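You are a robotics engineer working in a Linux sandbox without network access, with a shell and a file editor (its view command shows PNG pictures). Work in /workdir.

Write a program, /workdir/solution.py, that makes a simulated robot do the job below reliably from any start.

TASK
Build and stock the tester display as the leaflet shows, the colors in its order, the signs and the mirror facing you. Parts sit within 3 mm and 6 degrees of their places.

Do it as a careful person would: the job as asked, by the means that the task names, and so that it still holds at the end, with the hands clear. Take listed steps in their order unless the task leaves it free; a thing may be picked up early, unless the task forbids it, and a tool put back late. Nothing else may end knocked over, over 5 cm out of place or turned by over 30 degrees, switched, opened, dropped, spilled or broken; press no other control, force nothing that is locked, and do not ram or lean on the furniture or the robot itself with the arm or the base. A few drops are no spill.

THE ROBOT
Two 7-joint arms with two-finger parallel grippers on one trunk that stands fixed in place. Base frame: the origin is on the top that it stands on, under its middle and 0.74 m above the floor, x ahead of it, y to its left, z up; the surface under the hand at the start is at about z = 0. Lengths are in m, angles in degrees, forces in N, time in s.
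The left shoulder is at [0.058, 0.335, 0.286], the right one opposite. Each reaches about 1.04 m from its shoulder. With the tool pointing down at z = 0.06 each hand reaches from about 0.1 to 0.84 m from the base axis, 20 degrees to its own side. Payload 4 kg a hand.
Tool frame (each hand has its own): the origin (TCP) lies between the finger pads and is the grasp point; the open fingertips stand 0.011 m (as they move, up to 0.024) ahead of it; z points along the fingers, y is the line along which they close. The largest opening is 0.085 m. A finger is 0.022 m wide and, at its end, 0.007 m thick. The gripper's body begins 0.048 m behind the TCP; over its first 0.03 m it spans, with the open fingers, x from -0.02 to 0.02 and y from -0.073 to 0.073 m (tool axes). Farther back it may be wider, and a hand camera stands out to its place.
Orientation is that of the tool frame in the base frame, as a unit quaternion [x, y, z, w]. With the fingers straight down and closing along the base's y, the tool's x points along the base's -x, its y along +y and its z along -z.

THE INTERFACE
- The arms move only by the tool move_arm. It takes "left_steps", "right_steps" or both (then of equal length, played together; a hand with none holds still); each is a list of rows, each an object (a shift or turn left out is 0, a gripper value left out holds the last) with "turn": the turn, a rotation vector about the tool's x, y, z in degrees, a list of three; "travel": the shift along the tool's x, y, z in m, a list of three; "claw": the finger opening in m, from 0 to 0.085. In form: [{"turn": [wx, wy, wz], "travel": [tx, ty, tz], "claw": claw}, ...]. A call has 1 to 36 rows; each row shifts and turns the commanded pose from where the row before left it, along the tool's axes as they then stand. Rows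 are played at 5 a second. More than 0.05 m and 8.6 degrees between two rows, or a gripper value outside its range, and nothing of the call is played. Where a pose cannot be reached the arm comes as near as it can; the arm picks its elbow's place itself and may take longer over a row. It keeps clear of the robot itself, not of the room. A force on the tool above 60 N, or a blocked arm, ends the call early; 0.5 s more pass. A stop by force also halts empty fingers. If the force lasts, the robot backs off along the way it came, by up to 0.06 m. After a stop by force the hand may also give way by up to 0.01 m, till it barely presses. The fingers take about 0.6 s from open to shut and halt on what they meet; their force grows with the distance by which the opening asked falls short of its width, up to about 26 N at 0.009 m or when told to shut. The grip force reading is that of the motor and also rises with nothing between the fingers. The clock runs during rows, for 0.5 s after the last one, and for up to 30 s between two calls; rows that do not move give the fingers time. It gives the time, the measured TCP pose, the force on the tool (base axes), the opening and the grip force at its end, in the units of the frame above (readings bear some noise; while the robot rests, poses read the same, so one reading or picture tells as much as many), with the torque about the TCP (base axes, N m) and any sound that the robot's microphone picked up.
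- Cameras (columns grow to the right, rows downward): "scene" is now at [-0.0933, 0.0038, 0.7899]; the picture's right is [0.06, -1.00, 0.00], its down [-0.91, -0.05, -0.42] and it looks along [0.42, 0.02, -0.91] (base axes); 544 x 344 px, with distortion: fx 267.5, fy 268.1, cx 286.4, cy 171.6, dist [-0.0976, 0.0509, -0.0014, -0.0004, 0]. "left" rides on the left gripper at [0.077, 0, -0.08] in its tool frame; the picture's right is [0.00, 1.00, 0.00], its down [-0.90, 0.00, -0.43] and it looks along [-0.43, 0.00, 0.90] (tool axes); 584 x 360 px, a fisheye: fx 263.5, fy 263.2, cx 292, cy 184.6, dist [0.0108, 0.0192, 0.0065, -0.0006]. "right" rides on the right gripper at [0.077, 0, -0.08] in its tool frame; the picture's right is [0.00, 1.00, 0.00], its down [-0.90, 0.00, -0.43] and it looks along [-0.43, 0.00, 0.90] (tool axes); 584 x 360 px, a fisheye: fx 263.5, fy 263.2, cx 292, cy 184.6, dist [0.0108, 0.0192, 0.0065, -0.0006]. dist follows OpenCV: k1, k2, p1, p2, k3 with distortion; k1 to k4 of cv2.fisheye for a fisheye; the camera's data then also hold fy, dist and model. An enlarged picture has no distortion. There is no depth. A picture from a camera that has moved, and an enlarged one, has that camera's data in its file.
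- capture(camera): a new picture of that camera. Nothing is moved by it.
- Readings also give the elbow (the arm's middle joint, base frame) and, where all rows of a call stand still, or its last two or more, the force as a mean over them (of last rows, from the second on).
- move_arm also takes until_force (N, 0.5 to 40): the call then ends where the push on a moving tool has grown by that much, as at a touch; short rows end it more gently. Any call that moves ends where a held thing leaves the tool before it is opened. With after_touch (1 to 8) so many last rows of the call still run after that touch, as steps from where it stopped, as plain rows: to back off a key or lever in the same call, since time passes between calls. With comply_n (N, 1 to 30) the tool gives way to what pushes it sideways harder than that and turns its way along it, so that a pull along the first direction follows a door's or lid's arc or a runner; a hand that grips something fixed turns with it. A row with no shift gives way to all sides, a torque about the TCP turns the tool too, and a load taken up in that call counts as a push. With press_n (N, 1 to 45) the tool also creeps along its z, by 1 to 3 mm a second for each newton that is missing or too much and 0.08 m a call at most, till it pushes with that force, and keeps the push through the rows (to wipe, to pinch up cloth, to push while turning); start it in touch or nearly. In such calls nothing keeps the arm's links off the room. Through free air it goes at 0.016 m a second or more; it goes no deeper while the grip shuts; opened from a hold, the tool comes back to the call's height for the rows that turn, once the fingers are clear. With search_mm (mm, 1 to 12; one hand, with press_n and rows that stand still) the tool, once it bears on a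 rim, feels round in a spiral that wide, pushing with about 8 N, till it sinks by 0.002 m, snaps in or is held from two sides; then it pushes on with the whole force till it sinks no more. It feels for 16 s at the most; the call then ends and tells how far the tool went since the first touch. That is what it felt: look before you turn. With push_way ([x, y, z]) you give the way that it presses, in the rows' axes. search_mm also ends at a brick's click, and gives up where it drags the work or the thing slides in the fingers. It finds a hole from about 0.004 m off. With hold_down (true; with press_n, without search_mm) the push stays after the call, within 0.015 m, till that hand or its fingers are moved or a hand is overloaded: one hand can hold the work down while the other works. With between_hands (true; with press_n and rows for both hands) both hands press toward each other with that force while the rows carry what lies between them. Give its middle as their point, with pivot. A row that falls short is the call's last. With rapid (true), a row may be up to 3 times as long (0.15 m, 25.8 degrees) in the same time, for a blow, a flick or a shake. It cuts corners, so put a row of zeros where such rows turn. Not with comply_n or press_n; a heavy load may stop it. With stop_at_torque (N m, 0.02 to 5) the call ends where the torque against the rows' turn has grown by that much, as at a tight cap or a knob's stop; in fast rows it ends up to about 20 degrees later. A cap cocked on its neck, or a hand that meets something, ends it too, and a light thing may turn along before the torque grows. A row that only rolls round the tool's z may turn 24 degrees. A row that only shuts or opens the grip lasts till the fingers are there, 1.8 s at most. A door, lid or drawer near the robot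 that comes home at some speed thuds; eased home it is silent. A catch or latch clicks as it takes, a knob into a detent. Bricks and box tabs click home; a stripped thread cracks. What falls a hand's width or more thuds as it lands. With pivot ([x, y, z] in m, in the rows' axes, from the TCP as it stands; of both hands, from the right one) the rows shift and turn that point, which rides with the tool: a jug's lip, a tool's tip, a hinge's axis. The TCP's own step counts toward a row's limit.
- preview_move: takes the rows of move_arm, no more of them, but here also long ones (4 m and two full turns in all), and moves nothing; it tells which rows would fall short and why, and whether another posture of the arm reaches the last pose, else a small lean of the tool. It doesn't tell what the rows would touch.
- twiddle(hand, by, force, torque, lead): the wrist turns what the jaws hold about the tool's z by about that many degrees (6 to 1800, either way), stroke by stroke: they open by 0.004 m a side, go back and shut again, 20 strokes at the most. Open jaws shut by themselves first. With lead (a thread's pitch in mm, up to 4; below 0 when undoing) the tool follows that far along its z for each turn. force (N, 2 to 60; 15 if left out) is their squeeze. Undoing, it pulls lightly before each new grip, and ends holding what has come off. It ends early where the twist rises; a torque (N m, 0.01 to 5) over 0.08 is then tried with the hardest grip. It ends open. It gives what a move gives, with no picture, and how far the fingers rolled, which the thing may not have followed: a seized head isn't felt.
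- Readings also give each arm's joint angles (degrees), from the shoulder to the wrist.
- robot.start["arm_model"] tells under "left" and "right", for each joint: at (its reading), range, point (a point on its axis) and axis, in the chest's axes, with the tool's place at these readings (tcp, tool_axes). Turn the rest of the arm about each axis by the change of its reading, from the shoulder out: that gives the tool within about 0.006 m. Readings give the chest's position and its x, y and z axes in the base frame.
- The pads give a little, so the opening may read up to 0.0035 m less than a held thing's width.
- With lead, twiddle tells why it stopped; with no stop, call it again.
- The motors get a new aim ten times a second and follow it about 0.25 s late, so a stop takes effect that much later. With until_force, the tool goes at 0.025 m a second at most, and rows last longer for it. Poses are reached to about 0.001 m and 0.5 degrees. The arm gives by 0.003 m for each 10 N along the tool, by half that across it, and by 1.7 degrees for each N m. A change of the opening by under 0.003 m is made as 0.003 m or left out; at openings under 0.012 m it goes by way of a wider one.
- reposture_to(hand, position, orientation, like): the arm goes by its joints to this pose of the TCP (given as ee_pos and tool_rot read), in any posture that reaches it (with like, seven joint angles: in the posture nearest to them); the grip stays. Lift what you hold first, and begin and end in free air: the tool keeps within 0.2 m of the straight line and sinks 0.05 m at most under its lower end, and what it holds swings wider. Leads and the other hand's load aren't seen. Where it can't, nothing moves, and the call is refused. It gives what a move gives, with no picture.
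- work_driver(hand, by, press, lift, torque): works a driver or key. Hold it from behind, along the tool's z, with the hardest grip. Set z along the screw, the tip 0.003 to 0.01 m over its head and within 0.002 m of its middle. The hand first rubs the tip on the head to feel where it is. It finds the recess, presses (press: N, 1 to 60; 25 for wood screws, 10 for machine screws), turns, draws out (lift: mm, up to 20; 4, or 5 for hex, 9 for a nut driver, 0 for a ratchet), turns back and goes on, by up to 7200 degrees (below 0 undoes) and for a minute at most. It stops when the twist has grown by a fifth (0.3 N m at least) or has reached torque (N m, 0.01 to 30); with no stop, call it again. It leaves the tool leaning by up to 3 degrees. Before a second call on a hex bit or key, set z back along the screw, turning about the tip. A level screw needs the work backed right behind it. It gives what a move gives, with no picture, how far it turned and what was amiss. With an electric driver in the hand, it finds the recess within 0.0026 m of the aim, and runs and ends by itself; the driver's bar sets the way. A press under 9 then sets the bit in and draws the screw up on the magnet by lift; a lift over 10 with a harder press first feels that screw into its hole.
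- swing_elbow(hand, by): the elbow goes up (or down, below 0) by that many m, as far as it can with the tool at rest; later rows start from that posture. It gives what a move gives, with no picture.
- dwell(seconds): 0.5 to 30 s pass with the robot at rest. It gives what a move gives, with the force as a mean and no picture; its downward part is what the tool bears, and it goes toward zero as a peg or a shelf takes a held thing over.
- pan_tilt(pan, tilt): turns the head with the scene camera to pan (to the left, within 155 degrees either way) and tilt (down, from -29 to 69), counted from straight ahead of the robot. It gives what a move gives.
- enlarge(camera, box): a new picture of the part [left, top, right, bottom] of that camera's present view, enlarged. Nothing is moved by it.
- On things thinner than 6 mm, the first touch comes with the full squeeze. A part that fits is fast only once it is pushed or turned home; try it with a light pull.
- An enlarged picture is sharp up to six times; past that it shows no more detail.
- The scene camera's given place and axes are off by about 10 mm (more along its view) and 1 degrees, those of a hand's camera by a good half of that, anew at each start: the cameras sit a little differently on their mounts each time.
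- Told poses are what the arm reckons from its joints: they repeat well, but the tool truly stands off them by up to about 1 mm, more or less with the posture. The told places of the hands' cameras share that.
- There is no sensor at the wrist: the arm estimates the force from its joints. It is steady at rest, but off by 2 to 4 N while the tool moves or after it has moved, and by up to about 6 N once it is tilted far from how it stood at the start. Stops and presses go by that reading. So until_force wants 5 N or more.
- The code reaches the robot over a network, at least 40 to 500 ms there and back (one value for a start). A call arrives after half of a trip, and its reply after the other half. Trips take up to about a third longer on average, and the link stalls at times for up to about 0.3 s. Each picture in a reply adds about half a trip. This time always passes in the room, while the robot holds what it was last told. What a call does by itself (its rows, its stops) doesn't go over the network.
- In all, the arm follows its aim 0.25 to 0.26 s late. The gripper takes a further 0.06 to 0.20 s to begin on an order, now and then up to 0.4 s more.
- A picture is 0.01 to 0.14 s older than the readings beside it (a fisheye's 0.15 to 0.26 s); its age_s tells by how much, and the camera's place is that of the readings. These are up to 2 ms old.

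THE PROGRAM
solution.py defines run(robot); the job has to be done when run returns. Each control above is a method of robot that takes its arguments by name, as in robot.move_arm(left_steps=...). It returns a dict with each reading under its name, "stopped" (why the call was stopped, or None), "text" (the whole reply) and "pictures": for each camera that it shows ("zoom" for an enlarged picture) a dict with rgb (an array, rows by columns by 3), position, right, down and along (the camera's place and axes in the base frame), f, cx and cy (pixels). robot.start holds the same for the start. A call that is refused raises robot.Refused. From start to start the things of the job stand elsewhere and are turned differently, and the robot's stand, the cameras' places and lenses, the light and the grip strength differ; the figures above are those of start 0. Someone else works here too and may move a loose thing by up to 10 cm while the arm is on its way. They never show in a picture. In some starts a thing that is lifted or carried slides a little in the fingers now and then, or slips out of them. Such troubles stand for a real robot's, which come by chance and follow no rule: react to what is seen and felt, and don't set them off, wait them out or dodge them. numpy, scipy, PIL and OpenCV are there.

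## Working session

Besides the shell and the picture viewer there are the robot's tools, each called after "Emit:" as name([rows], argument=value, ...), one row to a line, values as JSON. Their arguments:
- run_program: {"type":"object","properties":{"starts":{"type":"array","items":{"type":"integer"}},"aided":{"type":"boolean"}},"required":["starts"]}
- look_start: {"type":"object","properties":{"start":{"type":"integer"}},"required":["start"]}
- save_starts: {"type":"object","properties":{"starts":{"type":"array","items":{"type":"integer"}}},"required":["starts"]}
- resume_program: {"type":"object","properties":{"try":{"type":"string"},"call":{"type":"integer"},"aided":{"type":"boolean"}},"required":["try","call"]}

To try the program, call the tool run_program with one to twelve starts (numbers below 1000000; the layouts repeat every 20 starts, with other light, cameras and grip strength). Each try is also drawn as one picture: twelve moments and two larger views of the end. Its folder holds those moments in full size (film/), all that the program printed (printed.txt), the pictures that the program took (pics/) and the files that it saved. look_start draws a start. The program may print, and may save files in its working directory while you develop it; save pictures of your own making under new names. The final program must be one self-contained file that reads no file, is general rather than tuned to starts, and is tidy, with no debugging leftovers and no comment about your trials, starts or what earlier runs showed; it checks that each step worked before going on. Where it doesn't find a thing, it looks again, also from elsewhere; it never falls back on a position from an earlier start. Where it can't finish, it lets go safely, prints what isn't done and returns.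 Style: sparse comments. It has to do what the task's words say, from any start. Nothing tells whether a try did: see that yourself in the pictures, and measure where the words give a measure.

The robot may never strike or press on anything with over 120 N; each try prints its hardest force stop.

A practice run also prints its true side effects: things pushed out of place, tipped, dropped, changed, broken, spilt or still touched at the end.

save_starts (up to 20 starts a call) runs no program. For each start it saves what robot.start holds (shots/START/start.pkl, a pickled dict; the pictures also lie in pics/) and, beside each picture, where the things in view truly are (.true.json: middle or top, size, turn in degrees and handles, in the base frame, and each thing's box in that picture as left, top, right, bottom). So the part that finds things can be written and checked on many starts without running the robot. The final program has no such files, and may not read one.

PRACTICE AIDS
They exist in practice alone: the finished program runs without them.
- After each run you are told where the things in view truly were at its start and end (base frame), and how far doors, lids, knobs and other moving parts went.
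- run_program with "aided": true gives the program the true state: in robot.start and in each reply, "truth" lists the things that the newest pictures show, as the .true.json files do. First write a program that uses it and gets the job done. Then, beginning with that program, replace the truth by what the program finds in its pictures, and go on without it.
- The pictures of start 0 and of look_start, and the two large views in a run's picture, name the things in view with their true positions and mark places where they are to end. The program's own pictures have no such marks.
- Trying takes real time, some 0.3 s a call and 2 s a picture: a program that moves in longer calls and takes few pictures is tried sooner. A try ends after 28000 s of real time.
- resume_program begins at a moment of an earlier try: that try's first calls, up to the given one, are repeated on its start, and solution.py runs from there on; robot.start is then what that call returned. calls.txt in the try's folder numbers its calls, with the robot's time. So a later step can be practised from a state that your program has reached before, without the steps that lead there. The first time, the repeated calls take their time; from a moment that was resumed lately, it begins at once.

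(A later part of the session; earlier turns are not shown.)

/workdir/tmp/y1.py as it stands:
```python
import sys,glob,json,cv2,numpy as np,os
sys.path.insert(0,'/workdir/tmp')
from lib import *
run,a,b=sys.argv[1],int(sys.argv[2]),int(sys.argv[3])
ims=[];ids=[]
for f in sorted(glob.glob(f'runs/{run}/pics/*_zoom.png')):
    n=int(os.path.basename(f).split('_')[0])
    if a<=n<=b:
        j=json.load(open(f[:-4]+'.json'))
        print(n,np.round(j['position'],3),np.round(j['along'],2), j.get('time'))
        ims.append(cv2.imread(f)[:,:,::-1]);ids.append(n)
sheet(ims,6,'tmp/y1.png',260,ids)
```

```bash
cd /workdir && cat src/b_parts.py
```

```text
# ---------------------------------------------------------------- colours

def bright(rgb):
    return rgb.mean(2)


def dark(rgb):
    return -16 * np.sqrt(rgb.mean(2) + 4)


def warm(rgb):
    return rgb[..., 0] - rgb[..., 2]


def magenta(rgb):
    return rgb[..., 0] / 2 + rgb[..., 2] / 2 - rgb[..., 1]


def palest(rgb):
    return rgb.min(2)


def tint(hue):
    """A cue that is high on this hue and low on grey and on wood."""
    def way(h):
        return unit(np.cos((h - np.array([0, 120, 240])) * DEG))
    weights = unit(way(hue) - 0.6 * max(0, way(hue) @ way(WOOD_HUE)) * way(WOOD_HUE))
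    return lambda rgb: rgb @ weights


def hsv(rgb):
    return cv2.cvtColor(np.float32(rgb) / 255, cv2.COLOR_RGB2HSV)


def coloured(hue, leeway, least, most=1.0, rivals=()):
    def mask(rgb):
        h, s, v = np.moveaxis(hsv(cv2.blur(rgb, (3, 3))), -1, 0)
        limit = functools.reduce(np.minimum, (angle_gap(h, rival) for rival in rivals), leeway)
        return (angle_gap(h, hue) <= limit) & (s > least) & (s <= most) & (v > 0.1)
    return mask


def whitish(rgb):
    _, s, v = np.moveaxis(hsv(cv2.blur(rgb, (3, 3))), -1, 0)
    return (s < 0.15) & (v > 0.6 * np.percentile(v, 90))


def white_balance(rgb):
    pixels = rgb.reshape(-1, 3).astype(float) + 1
    pixels = pixels[(np.ptp(pixels, axis=1) < 0.3 * pixels.max(1)) & (pixels.max(1) < 250)]
    grey = np.median(pixels[pixels.sum(1) >= np.percentile(pixels.sum(1), 60)], 0)
    return grey.mean() / grey


# ---------------------------------------------------------------- the kit
# Each part's frame has its origin under its middle and, in the display, the plinth's axes:
# x to the back, y to the left, z up. Shapes are in mm.

WOOD_HUE, PANEL_HUE = 35, 328
TRAY_FLOOR, HIGHEST_LEDGE = 4 * MM, 110 * MM
TESTER_WELLS = (74, 38, -38, -74)
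POT_WELLS = (60, 0, -60)
STEP_X, SIDE_Y = 29, 105


def fingertip(opening):
    """How far the fingertips stand ahead of the TCP."""
    swing = np.arcsin(opening / 0.1143 - 0.103)
    return 0.024 + 0.05715 * (np.cos(swing) - np.cos(0.103))


def tray(x0, x1, y0, y1, holders):
    """A tray's rim and its holders, each given by its middle, half sizes and height."""
    shape = Shape(bright, 3 * MM)
    for wall in ((x0, x0 + 6, y0, y1), (x1 - 6, x1, y0, y1), (x0, x1, y0, y0 + 6), (x0, x1, y1 - 6, y1)):
        shape.box(*wall, 0, 8, drawn=False)
    for x, y, dx, dy, height in holders:
        sides = x - dx, x + dx, y - dy, y + dy
        shape.box(*sides, 0, height - 0.1, drawn=False).rim(rectangle(*sides), height, hole=False)
    return shape


PANEL_TRAY = tray(-135, 135, -40, 210, [(-64, 0, 48, 12, 14), (64, 0, 48, 12, 14)])
TESTER_TRAY = tray(-230, 40, -125, 125, [(0, 0, 12, 88, 45), (-60, 55, 10, 41.5, 12),
                                         (-60, -60, 14, 14, 22), (-120, 0, 17, 95, 16)])


@dataclasses.dataclass(eq=False)
class Grip:
    pose: np.ndarray                # of the hand, in the part's frame
    width: float
    opening: float
    awkward: float


class Part:
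    """A part, its seat in the plinth's frame, and where it was last seen."""

    hand = 'right'                  # the hand that is tried first
    stands_on = ('plinth',)
    play = 0.5 * MM                 # clearance on each side in its seat
    sunk = 0.0                      # how deep it stands in its holder on the tray
    headings = range(-30, 31, 3)    # how it may be turned as it waits
    spins = (0,)                    # turns about its z that leave it the same
    wobble = (0.3, 0.3, 1.5)        # how far it may be off its expected turn, in degrees
    slack = (4, 0.3, 4, 0.3, 4, 0.3)   # how it may lie in the fingers, in mm and degrees
    slides, swings = (0, 2, 4, 6, 8, 10, 13), (0,)   # where to start the search for that
    yaws, rolls = (0, 180), (0,)    # ways to take it; at yaw 0 the fingers close along y
    tips = (0, 10, -10, 20, -20, 30, -30, 45, -45)
    along = (0,)                    # where else along its y it may be taken, in mm
    mask = None                     # its colour
    holder = None                   # lacking a colour: where it waits, from the header sign
    marks = np.zeros((0, 3))        # points on it that have this colour
    extra = ()                      # further shapes that mark it
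    headroom = 2.5 * MM             # over its seat's rim while it is lined up
    aside = (0, 0)                  # where it is held while the hand looks at its seat
    details = ()                    # spots on it that need a closer look
    guides = ()                     # shapes on its carrier to go by where it hides the others
    stands_free = False             # whether it may be set down without a holder
    lying = ()                      # turns from upright that lay it flat
    pinches = ()                    # (axis, width, point) in mm to take it by when it has toppled

    def __init__(self, name, x, y, z):
        self.name = name
        self.seat = shift(x * MM, y * MM, z * MM)
        self.pose = None
        self.home = None            # where it was taken from
        self.fell_at = None
        self.fitted = False
        self.barred = []            # places of the wrist from which it could not be taken

    @property
    def shapes(self):
        return (self.shape, *self.extra)

    @property
    def middle(self):
        return (self.shape.hull.min(0) + self.shape.hull.max(0)) / 2

    def landmarks(self, eye):
        """The shapes to measure it by, from this point in the base frame."""
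        return self.shapes

    @property
    def showing(self):
        """The shapes that show while it stands in a holder, the most telling one first."""
        return tuple(shape.above(self.sunk) for shape in self.shapes)

    def resting(self, turned):
        """Its pose when it is turned so and rests on the origin."""
        lowest = carry(turned, self.shape.hull)[:, 2].min()
        return shift(*-carry(turned, self.middle)[:2], -lowest) @ turned

    def tumbles(self):
        """Groups of ways that it may have come to lie; one without pinches is sought near upright."""
        if not self.pinches:
            for tilt in range(-30, 31, 6):
                yield spun(self.resting(turn(X, tilt)), np.mean(self.headings) + np.arange(-88, 89, 4))
            return
        for tilt, half in itertools.product(range(0, 181, 15), (0, 180)):
            for spin in np.arange(0, 360 / len(self.spins), 15 / max(np.sin(tilt * DEG), 0.01)):
                ways = spun(turn(Y, tilt) @ turn(Z, spin), range(half, half + 180, 10))
                yield [self.resting(way) for way in ways]

    def grips(self):
        """Grips on the upright part. The pads bear at touch, and their tips reach past it;
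        a positive tip leans the hand away from its camera."""
        back = fingertip(self.width) - self.past
        for along, (rank, yaw), roll, tip in itertools.product(self.along, enumerate(self.yaws),
                                                               self.rolls, self.tips):
            pose = frame(self.touch + along * MM * Y) @ turn(Z, yaw) @ turn(X, roll) @ turn(Y, 180 + tip)
            yield Grip(pose @ shift(z=-back), self.width, min(self.width + self.room, 0.085),
                       abs(along) / 2 + rank + abs(roll) / 10 + max(tip / 10, -tip / 7))

    def rescue_grips(self, lying):
        """Grips from above on the part as it lies, down to ones with just a corner of the pads."""
        for (axis, width, point), sign, tip in itertools.product(self.pinches, (1, -1), range(0, 360, 15)):
            across = np.roll(axis, 1)
            axes = np.c_[across, sign * axis, sign * np.cross(across, axis)]
            hand = frame(np.multiply(point, MM), axes) @ turn(Y, tip)
            spins = [spin for spin in self.spins[:12:3] if (lying @ turn(Z, spin) @ hand)[2, 2] < -0.55]
            for aside, past in itertools.product((0, 5, -5, 11, -11), (12, 8, 5, 3, 1.5)) if spins else ():
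                pose = hand @ shift(aside * MM, 0, past * MM - fingertip(width * MM))
                own = carry(inv(pose), self.shape.skin)
                if min(gripper(width + 1).gap_to(own), WRIST.gap_to(own)) > 0:
                    yield from (Grip(turn(Z, spin) @ pose, width * MM, min((width + 9) * MM, 0.085),
                                     abs(aside) / 5 + 20 / past + 4 * bool(spin)) for spin in spins)


class Plinth(Part):
    shape = Shape(warm, 4 * MM).box(-80, 80, -130, 130, 0, 22).box(60, 78, -91, 91, 10, 48)
    slots = (Shape(bright).box(60, 78, -91, 91, 10, 47.5, drawn=False)
             .rim(rectangle(-40.5, 40.5, SIDE_Y - 3.5, SIDE_Y + 3.5), 22)
             .rim(rectangle(-40.5, 40.5, -SIDE_Y - 3.5, -SIDE_Y + 3.5), 22)
             .rim(rectangle(-70.2, -65.8, -35.5, 35.5), 22)
             .rim(rectangle(66.5, 71.5, -80.3, 80.3), 48))
    edge = (Shape(warm, 1.5 * MM).box(-80, 80, -130, 130, 0, 21.6, rounding=1)
            .box(60, 78, -91, 91, 10, 48, drawn=False))
    mouth = Shape(bright, 1 * MM).rim(rectangle(-70.2, -65.8, -35.5, 35.5), 22)
    throat = Shape(bright).rim(circle(2.4, 69, 78.1, 96), 46).only(slice(10, 28))
    mask = staticmethod(coloured(WOOD_HUE, 12, 0.22, 0.65))
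    marks = np.array([(x, y, 22) for x in (-50, 0, 40) for y in (-80, 0, 80)]) * MM

    def landmarks(self, eye):
        return (self.slots.starkest(carry(inv(self.pose), eye)),)


class Side(Part):
    hand = 'left'
    sunk = 15 * MM
    width, room, depth = 55 * MM, 14 * MM, 14 * MM
    touch, past, yaws = (28.5 * MM, 0, 60 * MM), 10 * MM, (90, -90)
    slack = (3, 0.4, 3, 0.3, 3, 1)
    lying = (turn(Y, 90) @ turn(Z, 90), turn(Y, 90) @ turn(Z, -90))
    pinches = ((X, 55, (28.5, 0, 60)), (X, 55, (28.5, 0, 45)), (X, 80, (0, 0, 7)),
               (Z, 72, (5, 0, 36)), (Z, 44, (-29, 0, 22)), (Z, 58, (53, 0, 43)),
               (Y, 6, (28, 0, 60)), (Y, 6, (44, 0, 35)), (Y, 6, (-44, 0, 23)), (Y, 6, (0, 0, 12)))
    feet = np.array([(-40, 0, 0), (40, 0, 0)]) * MM
    mask = staticmethod(coloured(PANEL_HUE, 16, 0.3, 0.75))
    marks = np.array([(15, 0, 40), (45, 0, 40), (28, 0, 65), (-29, 0, 30), (-48, 0, 25)]) * MM
    shape = (Shape(magenta, 1.5 * MM)
             .box(-56, 4, -3, 3, 14, 32, rounding=0.4).box(1, 56, -3, 3, 14, 72, rounding=0.4)
             .box(-40, -18, -3, 3, 27, 44, rounding=1).box(18, 40, -3, 3, 67, 84, rounding=1)
             .box(-40, 40, -3, 3, 0, 17, rounding=0.5))


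class Tier(Part):
    hand = 'left'
    stands_on = ('left side', 'right side')
    headings = range(-120, -59, 2)
    spins = (0, 180)
    play = 0.8 * MM
    width, room, depth = 52 * MM, 14 * MM, 12 * MM
    touch, past, yaws = (0, 0, 10 * MM), 7 * MM, (90, -90)
    along = (0, 30, -30, 60, -60)
    slack = (4, 0.5, 3, 0.7, 4, 0.3)
    feet = np.array([(0, -SIDE_Y, 0), (0, SIDE_Y, 0)]) * MM
    mask = staticmethod(whitish)
    marks = np.array([(x, y, 16) for x in (-21, 21) for y in (-92, -30, 30, 92)]) * MM

    def __init__(self, name, x, z, wells):
        super().__init__(name, x, 0, z)
        self.shape = Shape(bright, 1.5 * MM).box(-26, 26, -118, 118, 0, 15.9, drawn=False)
        self.shape.rim(rectangle(-25.9, 25.9, -117.9, 117.9), 16, hole=False)
        for outline in [rectangle(-11.8, 11.8, y - 3.8, y + 3.8) for y in (-SIDE_Y, SIDE_Y)] + wells:
            self.shape.rim(outline, 16)


class Mirror(Part):
    stands_on = ('tester tier',)
    sunk, holder = 22 * MM, (-60 * MM, -60 * MM, 0)
    width, room, depth = 48 * MM, 20 * MM, 12 * MM
    touch, past = (0, 0, 54 * MM), 15 * MM
    yaws, rolls, tips = (0,), (0, 15, -15, 25, -25, 35, -35), (0, 10, -10)
    slack = (3, 0.4, 3, 4, 4, 3)
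    feet = np.array([(0, -5, 0), (0, 5, 0)]) * MM
    face = shift(z=54 * MM) @ turn(Y, -90)
    shape = (Shape(dark, 1 * MM).prism(circle(24), -4, 4, face, rounding=0.3)
             .box(-5, 5, -5, 5, 0, 32, rounding=0.3))
    extra = (Shape(dark, 1 * MM).rim(circle(23.9), 4, False, face).rim(circle(21.55), 4, True, face),)


class Round(Part):
    headings = (0,)
    spins = tuple(range(0, 360, 15))
    wobble = (0.3, 0.3, 0.01)
    stands_free = True
    lying = (turn(Y, 90),)
    feet = np.zeros((1, 3))

    def paint(self, hue, rivals):
        """Gives it its hue; rivals are those of the others of its kind."""
        self.mask = coloured(hue, 28, 0.33, rivals=rivals)
        self.outline = circle(self.width / 2 / MM - 0.03, sides=64)
        self.shape = Shape(tint(hue), 1 * MM)
        self.shape.prism(self.outline, self.taper, self.height, rounding=self.rounding)


class Tester(Round):
    stands_on = ('tester tier',)
    sunk = 16 * MM
    width, room, depth = 20 * MM, 18 * MM, 12 * MM
    touch, past, yaws = (0, 0, 66 * MM), 14 * MM, (-90, 90, 0, 180)
    taper, height, rounding = 2.5, 78, 1.0
    slack = (4, 0.3, 4, 0.4, 4, 0.01)
    pinches = (*((Y, 20, (0, 0, z)) for z in (62, 45, 28, 12)), (Z, 78, (0, 0, 39)))
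    marks = np.array([(0, 0, 62), (0, 0, 69), (0, 0, 76)]) * MM

    def paint(self, hue, rivals):
        super().paint(hue, rivals)
        self.shape.band(self.outline, 51.4, 55.3)


class Pot(Round):
    stands_on = ('pot tier',)
    play = 0.6 * MM
    width, room, depth = 40 * MM, 22 * MM, 12 * MM
    touch, past, yaws = (0, 0, 25 * MM), 8 * MM, (0, 15, -15, 180, 30, -30)
    tips = (*Part.tips, 5, -5, 15, -15, 25, -25, 37, -37, 60, -60)
    taper, height, rounding = 0, 32, 1.6
    slack = (4, 0.3, 4, 0.7, 4, 0.01)
    pinches = ((Y, 40, (0, 0, 22)), (Y, 40, (0, 0, 12)), (Z, 32, (0, 0, 16)))
    marks = np.c_[circle(15.5, sides=6), np.full(6, 32)] * MM
    extra = (Shape(palest, 1 * MM).rim(circle(11), 32, hole=False),)


class SmallSign(Part):
    sunk, holder = 12 * MM, (-60 * MM, 55 * MM, 0)
    width, room, depth = 70 * MM, 14 * MM, 14 * MM
    touch, past, yaws = (-3 * MM, 0, 32 * MM), 10 * MM, (0,)
    slack = (3, 0.4, 3, 1, 4, 3)
    swings = (0, -3, 3, -6, 6)
    guides = (Plinth.mouth,)
    details = (corners((-8, -38, -14), (8, 38, 0)) * MM,)
    feet = np.array([(0, -35, 0), (0, 35, 0)]) * MM
    shape = Shape(dark, 1.5 * MM).box(-1.9, 1.9, -34.6, 34.6, 0.2, 41.8, rounding=0.4)
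    face = frame((-2 * MM, 0, 0), np.c_[-Y, Z, -X])
    letter_t = np.array([(-27.2, 33.85), (-27.2, 32.25), (-24.05, 32.25), (-24.05, 23.85),
                         (-22, 23.85), (-22, 32.25), (-18.8, 32.25), (-18.8, 33.85)])
    letter_e = np.array([(18.2, 33.85), (18.2, 23.85), (26.2, 23.85), (26.2, 25.45), (20.3, 25.45),
                         (20.3, 28.1), (25.5, 28.1), (25.5, 29.75), (20.3, 29.75), (20.3, 32.25),
                         (25.9, 32.25), (25.9, 33.85)])
    extra = (Shape(bright, 0.7 * MM).box(-1.9, 2, -35, 35, 0, 42, drawn=False)
             .rim(letter_t, 0, False, face).rim(letter_e, 0, False, face),)

    @property
    def showing(self):
        return super().showing[::-1]


class Header(Part):
    sunk = 48 * MM
    width, room, depth = 4 * MM, 20 * MM, 40 * MM
    touch, past, yaws = (0, 20 * MM, 190 * MM), 18 * MM, (-90,)
    tips = (-10, 0, 10)
    wobble = (0.2, 0.2, 1.5)
    slack = (0.3, 1, 5, 0.3, 2, 0.3)
    slides, swings = (0, 7, -7), (0, *np.arange(-6, 6.1, 0.8))
    guides = (Plinth.edge, Plinth.throat)
    aside, headroom = (18 * MM, 0), 8 * MM
    details = (corners((0, 60, 0), (0, 90, 80)) * MM,)
    feet = np.array([(0, -80, 0), (0, 80, 0)]) * MM
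    mask = staticmethod(coloured(PANEL_HUE, 22, 0.15))
    marks = np.array([(0, y, z) for y in (-60, 0, 60) for z in (65, 95)]) * MM
    shape = Shape(magenta, 3 * MM).box(-2, 2, -80, 80, 0, 210, rounding=0.4)
    extra = (Shape(magenta, 0.1 * MM).line((-1.2, 80, 0), (1.2, 80, 0), Z, Y),)


def kit():
    """The parts in the leaflet's order."""
    tester_wells = [circle(10.55, 0, y) for y in TESTER_WELLS] + [rectangle(-5.5, 5.5, -5.5, 5.5)]
    return [Side('left side', 0, SIDE_Y, 8), Side('right side', 0, -SIDE_Y, 8),
            Tier('pot tier', -STEP_X, 40, [circle(20.6, 0, y) for y in POT_WELLS]),
            Tier('tester tier', STEP_X, 80, tester_wells),
            Mirror('mirror', STEP_X, 0, 84),
            *[Tester(f'tester {i + 1}', STEP_X, y, 84) for i, y in enumerate(TESTER_WELLS)][::-1],
            *[Pot(f'pot {i + 1}', -STEP_X, y, 44) for i, y in enumerate(POT_WELLS)],
            SmallSign('small sign', -68, 0, 8), Header('header sign', 69, 0, 8)]
```

```bash
cd /workdir && python tmp/y1.py 044_start11008 161 282
```

```text
161 [ 0.321 -0.013  0.392] [ 0.01 -0.   -1.  ] None
166 [-0.092  0.001  0.791] [ 0.44  0.01 -0.9 ] None
167 [-0.092  0.001  0.791] [ 0.44  0.01 -0.9 ] None
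173 [ 0.166 -0.015  0.389] [ 0.43  0.   -0.9 ] None
178 [0.192 0.149 0.353] [ 0.22 -0.61 -0.76] None
184 [ 0.322 -0.014  0.391] [ 0.01  0.   -1.  ] None
188 [-0.092  0.001  0.791] [ 0.44  0.01 -0.9 ] None
195 [ 0.256 -0.244  0.348] [ 0.43  0.02 -0.9 ] None
197 [ 0.262 -0.243  0.196] [ 0.43  0.01 -0.9 ] None
199 [ 0.262 -0.244  0.152] [ 0.43  0.01 -0.9 ] None
203 [ 0.261 -0.244  0.154] [ 0.43  0.02 -0.9 ] None
204 [ 0.261 -0.244  0.154] [ 0.43  0.02 -0.9 ] None
209 [0.14  0.01  0.156] [ 0.43  0.   -0.9 ] None
210 [0.14  0.01  0.156] [ 0.43  0.   -0.9 ] None
211 [0.14  0.01  0.156] [ 0.43  0.   -0.9 ] None
212 [0.14  0.01  0.156] [ 0.43  0.   -0.9 ] None
215 [0.141 0.011 0.155] [ 0.43 -0.01 -0.9 ] None
216 [0.141 0.011 0.155] [ 0.43 -0.01 -0.9 ] None
217 [0.141 0.011 0.155] [ 0.43 -0.01 -0.9 ] None
218 [0.141 0.011 0.155] [ 0.43 -0.01 -0.9 ] None
221 [0.142 0.012 0.156] [ 0.42 -0.01 -0.91] None
222 [0.142 0.012 0.156] [ 0.42 -0.01 -0.91] None
223 [0.142 0.012 0.156] [ 0.42 -0.01 -0.91] None
224 [0.142 0.012 0.156] [ 0.42 -0.01 -0.91] None
227 [0.141 0.012 0.156] [ 0.43 -0.01 -0.9 ] None
228 [0.141 0.012 0.156] [ 0.43 -0.01 -0.9 ] None
229 [0.141 0.012 0.156] [ 0.43 -0.01 -0.9 ] None
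230 [0.141 0.012 0.156] [ 0.43 -0.01 -0.9 ] None
238 [ 0.262 -0.244  0.159] [ 0.42  0.01 -0.91] None
239 [ 0.262 -0.244  0.159] [ 0.42  0.01 -0.91] None
247 [-0.092  0.001  0.791] [ 0.44  0.01 -0.9 ] None
252 [ 0.261 -0.241  0.343] [ 0.43 -0.01 -0.9 ] None
256 [ 0.284 -0.09   0.312] [ 0.22 -0.61 -0.76] None
259 [ 0.368 -0.264  0.351] [ 0.07 -0.06 -1.  ] None
263 [ 0.262 -0.244  0.348] [ 0.43  0.02 -0.9 ] None
266 [-0.092  0.001  0.791] [ 0.44  0.01 -0.9 ] None
271 [ 0.261 -0.242  0.343] [ 0.43  0.   -0.9 ] None
274 [ 0.286 -0.089  0.311] [ 0.22 -0.61 -0.76] None
277 [ 0.368 -0.264  0.35 ] [ 0.07 -0.06 -1.  ] None
```

View /workdir/tmp/y1.png

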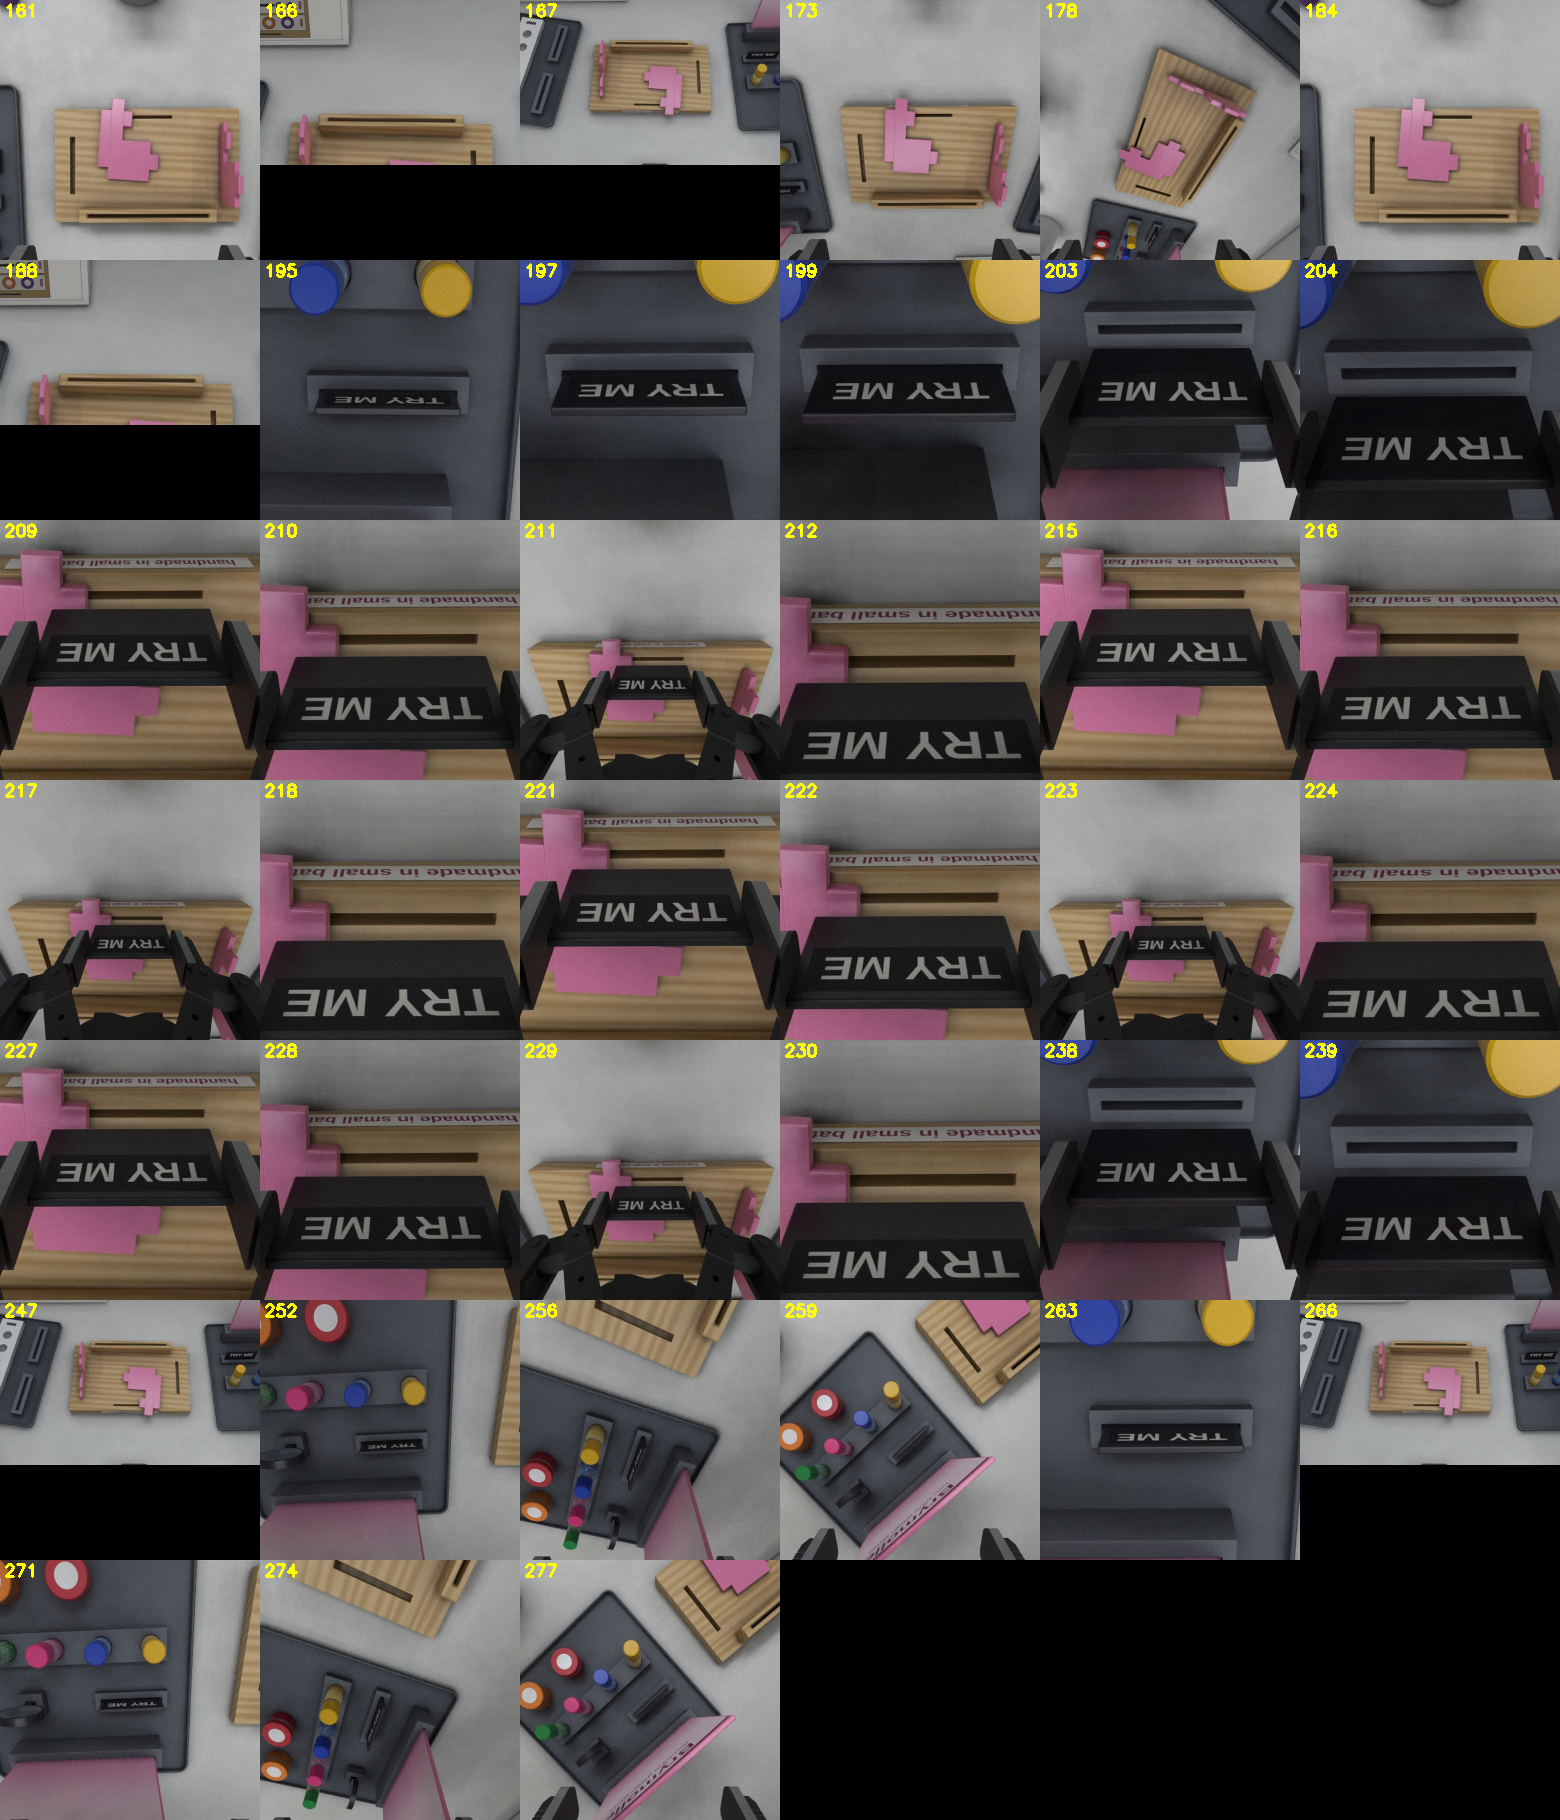

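```bash
cd /workdir && cat tmp/y2.py; echo ------; cat tmp/dev.py; echo ------; cat src/z_dev.py; echo -----; cat tmp/x4h.py; echo ----; cat tmp/x7.py; cat build.sh final.sh
```

```text
exec(open('/workdir/tmp/dev.py').read())
import time,json
r=Run('033_start8011')
job=r.job(315)
part=[p for p in job.parts if p.name=='pot 3'][0]
def pic(n,cam):
    f=f'/workdir/runs/032_start8011/pics/{n}_zoom'
    d={k:np.array(v) if isinstance(v,list) else v for k,v in json.load(open(f+'.json')).items()}
    d['rgb']=cv2.imread(f+'.png')[:,:,::-1]
    job.link.now[f'{cam}_grip_width']=0.085
    return job.hands[cam].picture(d)
for ids,around in (((389,394,399),(0.134,-0.213)),((415,422,425),(0.119,-0.209)),((472,479,482),(0.119,-0.209))):
    pics=[pic(n,c) for n,c in zip(ids,('right','left','left'))]
    part.home=shift(0.134,-0.217,0.001)
    part.pose=None
    pose,share=spot_fallen(pics,part,np.array(around),job.things(part),job.trays)
    print(ids,share,show(pose),lean(pose),_NOTES[-1])
    part.pose=pose
    for name,goals in (('seat',[job.seat_of(part)]),('aside',spun(job.plinth.pose@shift(0.16,0),range(0,360,30)))):
        t=time.time()
        got=list(itertools.islice(job.choices(part,pose,goals),3))
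        print(' ',name,len(got),round(time.time()-t,1),[(h.name,round(180-lean(s@g.pose)),round(heading(s@g.pose)),h.posture(s@g.pose).round()) for h,s,g,e in got])
------
import sys,pickle,glob,os,numpy as np,cv2
sys.path.insert(0,'/workdir/tmp')
from lib import sheet
np.set_printoptions(precision=2,suppress=True,linewidth=200)
src=''.join(open(f'/workdir/src/{n}.py').read() for n in ('a_geom','b_parts','c_arm','c_look','d_job','z_dev'))
exec(compile(src,'solution','exec'),globals())
class Run:
    def __init__(s,name):
        d=f'/workdir/runs/{name}/'
        s.log,s.fits,s.states=(pickle.load(open(d+f+'.pkl','rb')) for f in ('log','fits','states'))
        s.cams=s.states[max(s.states)]['cams'] if s.states else None
    def now(s,call):
        now={}
        for n,k,r in s.log[:call+1]: now.update(r)
        return now
    def job(s,call,at=None):
        class R: Refused=RuntimeError; start={}
        st=s.states[max(c for c in s.states if c<=call)]
        job=_restore(R(),st); job.link.now=s.now(call if at is None else at); return job
    def pic(s,call):
        job=s.job(max(call,min(s.states)),call); n,k,r=s.log[call]
        cam={'scene':job.scene,**job.hands}[k['camera']]
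        return job,cam,cam.picture(list(r['pictures'].values())[0])
    def fit(s,call): return [f for f in s.fits if f['call']==call][-1]
    def truth(s,call,name,near):
        ts=[t for t in s.log[call][2].get('truth',[]) if name in t['name']]
        return min(ts,key=lambda t:np.linalg.norm(np.array(t['centre'])-near)) if ts else None
    def stage(s,name):
        """calls at which install / insert of a part began"""
        out=[]
        f=[p for p in ('notes.txt','printed.txt') if os.path.exists(s.dir+p)]
def overlay(p,members,scale=2):
    im=np.uint8(np.clip((np.clip(p.rgb,0,255)/255.)**.8*255,0,255)); im=cv2.resize(im,None,fx=scale,fy=scale,interpolation=cv2.INTER_CUBIC)
    for shape,pose,blockers in members:
        seen=inv(p.pose)@pose
        pts,found,normals,strength=p.find_edges(shape,seen,3,blockers)
        at=p.image_of(carry(seen,pts)); r=((at-found)*normals).sum(1)
        for (u,v),rr,s in zip(at,r,strength):
            cv2.circle(im,(int((scale*u+(scale-1)/2)*8),int((scale*v+(scale-1)/2)*8)),7*scale,(0,255,0) if abs(rr)<1.2 and s>1.5 else (255,0,0) if s>1.5 else (0,160,255),-1,cv2.LINE_AA,3)
    return im
def installs(run):
    """(part name, first call, last call)"""
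    d=f'/workdir/runs/{run}/'; f=d+'notes.txt' if os.path.exists(d+'notes.txt') else d+'printed.txt'
    L=[(l.split("'")[1],int(l.split(' log ')[1].split()[0])) for l in open(f) if l.startswith('== install')]
    return [(n,a,b) for (n,a),(_,b) in zip(L,L[1:]+[(0,10**6)])]
------


import pickle as _pickle
np.set_printoptions(precision=2, suppress=True, linewidth=200)
_NOTES = []
def note(*a):
    _NOTES.append(' '.join(map(str, a)))
def show(pose):
    return offset_of(pose) / spread(1, 1, 1, 1, 1, 1)
class _Spy:
    def __init__(s, robot):
        s._r, s.start, s.Refused, s.log = robot, robot.start, robot.Refused, [('start', {}, robot.start)]
    def __getattr__(s, name):
        def f(**k):
            r = getattr(s._r, name)(**k)
            s.log.append((name, k, r))
            for p in r.get('pictures', {}).values(): p['call'] = len(s.log) - 1
            if r.get('stopped'): note('   [%d] stopped:' % (len(s.log) - 1), r['stopped'][:70])
            if 'leant' in r['text']: note('   [%d] LEANT' % (len(s.log) - 1))
            snd = [l for l in r['text'].split('\n') if 'sound' in l or 'heard' in l or 'microphone' in l]
            if snd: note('   [%d]' % (len(s.log) - 1), snd)
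            return r
        return f
_fits = []
_settle = settle_together
def settle_together(ps, members, pivot, sigma, reaches):
    got = _settle(ps, members, pivot, sigma, reaches)
    for p in ps:
        old = [f for f in _fits[-3:] if f['call'] == p.data.get('call')]
        if old and old[-1]['share'] >= got[1]: continue
        marks = []
        for shape, pose, blockers in members:
            seen = inv(p.pose) @ got[0] @ pose
            pts, found, normals, strength = p.find_edges(shape, seen, 3, blockers)
            at = p.image_of(carry(seen, pts))
            marks.append(np.c_[at, ((at - found) * normals).sum(1), strength])
        _fits[-3:] = [f for f in _fits[-3:] if f['call'] != p.data.get('call')]
        _fits.append(dict(call=p.data.get('call'), marks=np.vstack(marks), before=members[0][1], after=got[0] @ members[0][1], share=got[1],
                          correction=inv(p.told) @ p.pose, tool=[b[1] for b in p.blockers]))
    return got
_states = {}
_paint = Round.paint
def _p(s, hue, rivals): s.hue = hue; _paint(s, hue, rivals)
Round.paint = _p
def _state(job):
    cams = [job.scene, *job.hands.values()]
    return dict(parts=[{k: copy.deepcopy(v) for k, v in vars(p).items() if k not in ('shape', 'mask', 'outline')} for p in (job.plinth, *job.parts)],
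                cams=[dict(correction=c.correction, balance=c.balance, mounts=getattr(c, 'mounts', [])[-9:],
                           lens={**c.lens, 'rgb': c.lens['rgb'].shape}) for c in cams],
                trays=[p for _, p in job.trays], spans=[h.span for h in job.hands.values()],
                held=[(job.parts.index(h.held) if h.held else None, h.hold) for h in job.hands.values()])
def _restore(spy, st):
    spy.start = dict(st['now'], **spy.start)
    spy.start['pictures'] = {n: {**c['lens'], 'rgb': np.full(c['lens']['rgb'], 99, np.uint8)} for n, c in zip(('scene', 'left', 'right'), st['cams'])}
    job = Job(spy)
    for p, d in zip((job.plinth, *job.parts), st['parts']):
        vars(p).update(d)
        if 'hue' in d: p.paint(d['hue'], [e['hue'] for e in st['parts'] if 'hue' in e and e['name'][:3] == d['name'][:3]])
    for c, d in zip([job.scene, *job.hands.values()], st['cams']):
        c.correction, c.balance, c.mounts = d['correction'], d['balance'], d['mounts']
    for h, (i, hold) in zip(job.hands.values(), st['held']):
        h.held, h.hold = (None if i is None else job.parts[i]), hold
    job.trays = list(zip((PANEL_TRAY, TESTER_TRAY), st.get('trays', [])))
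    if not job.trays:
        ps = [p.pose if not p.fitted else p.home for p in (*job.parts[:2], job.parts[-1])]
        if all(p is not None for p in ps): job.trays = [(PANEL_TRAY, between(*ps[:2], 0.5)), (TESTER_TRAY, ps[2])]
    for h, s in zip(job.hands.values(), st.get('spans', [])): h.span = s
    return job
def _marked(name):
    inner = getattr(Job, name)
    def outer(job, *a):
        n = len(job.link.robot.log) - 1
        _states[n + _BASE[0]] = dict(_state(job), now={k: v for k, v in job.link.now.items() if k not in ('pictures', 'truth')})
        note('==' if name == 'persist' else '  --', name.replace('persist', 'install'), [x.name for x in a if hasattr(x, 'name')], 'after call', n + _BASE[0], 'log', n, 'wall %d cpu %d sim %d' % (_time.time() - _T0, _time.process_time(), job.link.now['time']))
        return inner(job, *a)
    setattr(Job, name, outer)
import time as _time
_T0, _BASE = _time.time(), [0]
for _n in ('persist', 'insert'): _marked(_n)
_run = run
def run(robot):
    spy = _Spy(robot)
    try:
        if 'RESUME' in globals():
            _BASE[0] = RESUME[1]
            job = _restore(spy, _pickle.load(open('/workdir/runs/%s/states.pkl' % RESUME[0], 'rb'))[RESUME[1]])
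            resumed(job) if 'resumed' in globals() else job.build()
        else:
            _run(spy)
    finally:
        print('END wall %d cpu %d' % (_time.time() - _T0, _time.process_time()))
        open('notes.txt', 'w').write('\n'.join(_NOTES) + '\n')
        _pickle.dump(spy.log, open('log.pkl', 'wb'))
        _pickle.dump(_fits, open('fits.pkl', 'wb'))
        _pickle.dump(_states, open('states.pkl', 'wb'))
-----

_play = Hand.play
_DROP = {}
def _dropping(self, rows, **options):
    if self.held and _DROP.get(self.held.name) is not None:
        name = self.held.name
        if _DROP[name] < len(rows):
            k = _DROP.pop(name)
            rows = [dict(r) for r in rows[:k + 1]] + [dict(r) for r in rows[k + 1:k + 3]] + [{}] * 3 + [{'claw': 0}, {}, {}]
            rows[k]['claw'] = min(self.span + 0.004, 0.085)
            note('  DROP', name, 'row', k)
        else:
            _DROP[name] -= len(rows)
    return _play(self, rows, **options)
Hand.play = _dropping
----

_play = Hand.play
_DROP = {}
def _dropping(self, rows, **options):
    if self.held and _DROP.get(self.held.name) is not None:
        name = self.held.name
        if _DROP[name] < len(rows):
            k = _DROP.pop(name)
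            rows = [dict(r) for r in rows[:k + 1]] + [dict(r) for r in rows[k + 1:k + 3]] + [{}] * 3 + [{'claw': 0}, {}, {}]
            rows[k]['claw'] = min(self.span + 0.004, 0.085)
            note('  DROP', name, 'row', k)
        else:
            _DROP[name] -= len(rows)
    return _play(self, rows, **options)
Hand.play = _dropping
RESUME=('035_start9012',276)
_DROP.update({'pot 1': 28, 'pot 2': 32, 'pot 3': 22})
def resumed(job):
    for part in job.parts[9:12]:
        job.persist(part)
    job.clear_for(None)
#!/bin/sh
cd /workdir && cat src/a_geom.py src/b_parts.py src/c_arm.py src/c_look.py src/d_job.py $1 src/z_dev.py > solution.py && python -m pyflakes solution.py 2>/dev/null; python -c "import ast;ast.parse(open('/workdir/solution.py').read())"
#!/bin/sh
# the tidy build: no notes, no dev wrapper
cd /workdir && cat src/a_geom.py src/b_parts.py src/c_arm.py src/c_look.py src/d_job.py | grep -v -E "^\s*(if .*: )?note\(" > ${1:-solution.py} && python -c "import ast,sys;ast.parse(open('${1:-solution.py}').read())" && ! grep -n -E "note\(|show\(" ${1:-solution.py}
```

```bash
cd /workdir && cat src/c_arm.py
```

```text
# ---------------------------------------------------------------- the robot

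class Trouble(Exception):
    """A step didn't work."""


@functools.lru_cache(maxsize=None)
def gripper(opening_mm):
    half, tip = opening_mm / 2, fingertip(opening_mm * MM) / MM
    hand = Shape()
    for inner, outer, depth, z0, z1 in ((half, half + 8, 11.5, tip - 38, tip),
                                        (half + 6, half + 14, 11.5, tip - 38, tip - 10),
                                        (half + 2, half + 32, 19, -48, tip - 38)):
        hand.box(-depth, depth, inner, outer, z0, z1, drawn=False)
        hand.box(-depth, depth, -outer, -inner, z0, z1, drawn=False)
    span = 64 + opening_mm * 9 / 85
    return hand.box(-20, 20, -span, span, -90, -48, drawn=False)


WRIST = (Shape().box(-38, 38, -42, 42, -150, -78, drawn=False)
         .box(-46, 46, -46, 46, -350, -140, drawn=False)
         .box(0, 100, -22, 22, -125, -66, drawn=False)
         .box(0, 85, -50, 50, -200, -140, drawn=False))
TRUNK = Shape().box(-100, 75, -30, 30, 70, 100, drawn=False).box(-100, 15, -30, 30, 100, 450, drawn=False)
COLUMNS = Shape()
COLUMNS.skin = np.vstack([np.c_[circle(radius, x, y), np.full(48, z)] * MM
                          for x, y, radius, low, high in ((0, 0, 55, 0, 80),
                                                          (58, 335, 52, 0, 220), (58, 335, 88, 220, 450),
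                                                          (58, -335, 52, 0, 220), (58, -335, 88, 220, 450))
                          for z in range(low, high + 1, 10)])
BODY = [(TRUNK, np.eye(4)), (COLUMNS, np.eye(4))]
SHOULDER = np.array([0.058, 0.335, 0.286])
UPPER_ARM, FOREARM, WRIST_BACK = 0.421, 0.314, 0.31
ELBOW_OUT = 30 * DEG
JOINT_LIMITS = np.array([168, 120, 168, 144, 168, 112, 168])
AIM_STEP = np.r_[[1 * MM] * 3, [0.5 * DEG] * 3]   # the arm's aim moves by whole such steps


def wrist_of(tool):
    return tool[:3, 3] - WRIST_BACK * tool[:3, 2]


def between(start, end, share):
    twist = Rotation.from_matrix(start[:3, :3].T @ end[:3, :3]).as_rotvec()
    return frame(start[:3, 3] + share * (end[:3, 3] - start[:3, 3]),
                 start[:3, :3] @ Rotation.from_rotvec(share * twist).as_matrix())


def trace(poses, pace, twist=8.0):
    """Poses along straight lines through the given ones, pace and twist apart at most."""
    path = [poses[0]]
    for start, end in zip(poses, poses[1:]):
        step = offset_of(inv(start) @ end)
        count = int(np.ceil(max(np.linalg.norm(step[:3]) / pace,
                                np.linalg.norm(step[3:]) / DEG / twist, 1e-6)))
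        path += [between(start, end, (i + 1) / count) for i in range(count)]
    return path


def as_rows(path):
    steps = [offset_of(inv(a) @ b) for a, b in zip(path, path[1:])]
    return [{'travel': s[:3].tolist(), 'turn': (s[3:] / DEG).tolist()} for s in steps]


class Link:
    """The robot and its latest readings."""

    def __init__(self, robot):
        self.robot, self.now = robot, dict(robot.start)

    def call(self, control, **arguments):
        try:
            reply = getattr(self.robot, control)(**arguments)
        except self.robot.Refused as refusal:
            raise Trouble(f'{control} was refused: {refusal}') from None
        self.now.update(reply)
        return reply


class Camera:
    def __init__(self, link, name):
        self.link, self.name = link, name
        self.lens = link.robot.start['pictures'][name]
        self.balance = white_balance(self.lens['rgb'])
        self.correction = np.eye(4)

    def told_pose(self):
        return Picture(self.lens).told

    def in_the_way(self, told):
        return []

    def picture(self, data):
        picture = Picture(data, self.correction, self.balance)
        picture.blockers = self.in_the_way(picture.told)
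        return picture

    def capture(self):
        return self.picture(self.link.call('capture', camera=self.name)['pictures'][self.name])

    def look(self, points, margin=4 * MM):
        """An enlarged picture of these points."""
        wide = Picture(self.lens)
        wide.pose = self.told_pose() @ self.correction
        around = (np.asarray(points)[:, None] + margin * np.vstack([np.eye(3), -np.eye(3)]))
        at = wide.pixels(around.reshape(-1, 3))
        size = np.array(wide.rgb.shape[1::-1]) - 1
        low, high = np.clip(at.min(0), 0, size), np.clip(at.max(0), 0, size)
        half = np.maximum((high - low) / 2, size / 12)
        middle = np.clip((low + high) / 2, half, size - half)
        box = np.rint(np.r_[middle - half, middle + half]).astype(int).tolist()
        return self.picture(self.link.call('enlarge', camera=self.name, box=box)['pictures']['zoom'])


class Hand(Camera):
    def __init__(self, link, name):
        super().__init__(link, name)
        self.side = 1 if name == 'left' else -1
        self.mounts = [inv(self.pose) @ Picture(self.lens).told]
        self.held = None        # the part in the fingers
        self.hold = None        # its pose in the tool's frame
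        self.span = 0.0         # its width between the pads

    def reading(self, what):
        return np.array(self.link.now[f'{self.name}_{what}'])

    @property
    def pose(self):
        return frame(self.reading('ee_pos'), Rotation.from_quat(self.reading('tool_rot')).as_matrix())

    @property
    def opening(self):
        return float(np.clip(self.reading('grip_width'), 0, 0.085))

    @property
    def mount(self):
        first = self.mounts[0]
        return first @ nudge(np.median([offset_of(inv(first) @ m) for m in self.mounts], 0))

    def told_pose(self):
        return self.pose @ self.mount

    def picture(self, data):
        self.mounts.append(inv(self.pose) @ Picture(data).told)
        return super().picture(data)

    def tool_at(self, picture):
        return picture.told @ inv(self.mount)

    def in_the_way(self, told):
        return [(gripper(round(self.opening / MM)), told @ inv(self.mount)), (TRUNK, np.eye(4))]

    def posture(self, pose):
        """The joint angles at a pose with the elbow up and somewhat out."""
        x, z, tcp = pose[:3, [0, 2, 3]].T * (1, self.side, 1)
        wrist = tcp - WRIST_BACK * z - SHOULDER
        span, line = np.linalg.norm(wrist), unit(wrist)
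        along = np.clip((UPPER_ARM ** 2 - FOREARM ** 2 + span ** 2) / (2 * span * UPPER_ARM), -1, 1)
        up = unit(Z - line[2] * line)
        out = np.cos(ELBOW_OUT) * up + np.sin(ELBOW_OUT) * np.cross(up, line)
        upper = along * line + np.sqrt(1 - along ** 2) * out
        links = np.array([Z, upper, unit(wrist - UPPER_ARM * upper), z])
        hinges = np.vstack([Y, unit(np.cross(links[:-1], links[1:])), np.cross(x, z)])
        joints = np.zeros(7)
        joints[1::2] = np.arccos(np.clip((links[:-1] * links[1:]).sum(1), -1, 1))
        joints[0::2] = np.arctan2((np.cross(hinges[:-1], hinges[1:]) * links).sum(1),
                                  (hinges[:-1] * hinges[1:]).sum(1))
        return joints * (-1, 1, 1, 1, 1, 1, 1) / DEG

    def strain(self, pose):
        """How near a pose brings the arm to its limits; infinite beyond them."""
        joints = self.posture(pose)
        ahead, out, _ = wrist_of(pose) * (1, self.side, 1)
        past_the_trunk = out < -0.25 or (out < 0 and ahead < 0.1)
        if (np.abs(joints) > JOINT_LIMITS).any() or joints[3] < 20 or past_the_trunk:
            return np.inf
        elbow, wrist, roll = joints[[3, 5, 6]]
        excess = (35 - elbow) / 10, 2 * (elbow - 141.5), (25 - wrist) / 10, (abs(roll) - 120) / 12
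        return np.maximum(0, excess).sum()

    @property
    def awry(self):
        return np.abs(self.reading('joint angles') - self.posture(self.pose)).max() > 40

    def across(self, start, goal):
        """Poses from start to goal that turn the way round which the wrist allows."""
        shares = np.linspace(0, 1, 9)
        short = [between(start, goal, share) for share in shares]
        roll = np.array([self.posture(pose)[6] for pose in short])
        unwind = self.side * (np.unwrap(roll, period=360)[-1] - roll[-1])
        return [spun(pose, [unwind * share])[0] for pose, share in zip(short, shares)]

    def reaches(self, *poses):
        rows = as_rows(trace([self.pose, *poses], 0.3, 60))
        reply = self.link.call('preview_move', **{f'{self.name}_steps': rows})
        if 'fall short' in reply['text']: note('  preview', len(rows), reply['text'])
        return 'fall short' not in reply['text']

    def play(self, rows, **options):
        """Plays rows; gives why they were stopped, if they were."""
        for first in range(0, len(rows), 36):
            reply = self.link.call('move_arm', **{f'{self.name}_steps': rows[first:first + 36]}, **options)
            if self.held and self.opening < self.span - 3.5 * MM:
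                lost, self.held = self.held, None
                here = self.pose[:2, 3]
                lost.fell_at = here + np.clip((lost.home[:2, 3] - here) / 2, -0.02, 0.02)
                raise Trouble(f'the {lost.name} left the fingers')
            if reply['stopped'] or 'leant on' in reply['text']:
                return reply['stopped'] or 'it leant on something'
        return None

    def move(self, *poses, pace=None, claw=None, **options):
        pace = pace or (0.025 if self.held else 0.045)
        rows = as_rows(trace([self.pose, *poses], pace, 6 if self.held else 8)) + [{}, {}]
        if claw is not None:
            rows[0]['claw'] = claw
        return self.play(rows, **options)

    def go(self, *poses, **options):
        """Moves through free air and makes sure that it arrived."""
        for _ in range(3):
            stopped = self.move(*poses, **options)
            miss = offset_of(inv(self.pose) @ poses[-1])
            off = np.linalg.norm(miss[:3]), np.linalg.norm(miss[3:])
            if stopped or off[0] > 0.01 or off[1] > 3 * DEG:
                break
            if off[0] < 1.8 * MM and off[1] < 1 * DEG:
                return
            poses = poses[-1:]
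        raise Trouble(f'the {self.name} hand fell short ({stopped or "out of reach"})')

    def step(self, steps, **options):
        """Moves by whole aim steps along and about the base's axes."""
        delta, pose = np.multiply(steps, AIM_STEP), self.pose
        goal = frame(pose[:3, 3]) @ nudge(delta) @ frame(rotation=pose[:3, :3])
        return self.play(as_rows(trace([pose, goal], 2 * MM, 2)) + [{}], **options)

    def reposture(self, pose):
        """Goes to a pose by the joints, if the arm finds a way."""
        try:
            self.link.call('reposture_to', hand=self.name, position=pose[:3, 3].tolist(),
                           orientation=Rotation.from_matrix(pose[:3, :3]).as_quat().tolist(),
                           like=self.posture(pose).tolist())
        except Trouble:
            note('  reposture refused')
            return False
        return True

    def claw(self, opening):
        self.play([{'claw': float(np.clip(opening, 0, 0.085))}, {}, {}])
```

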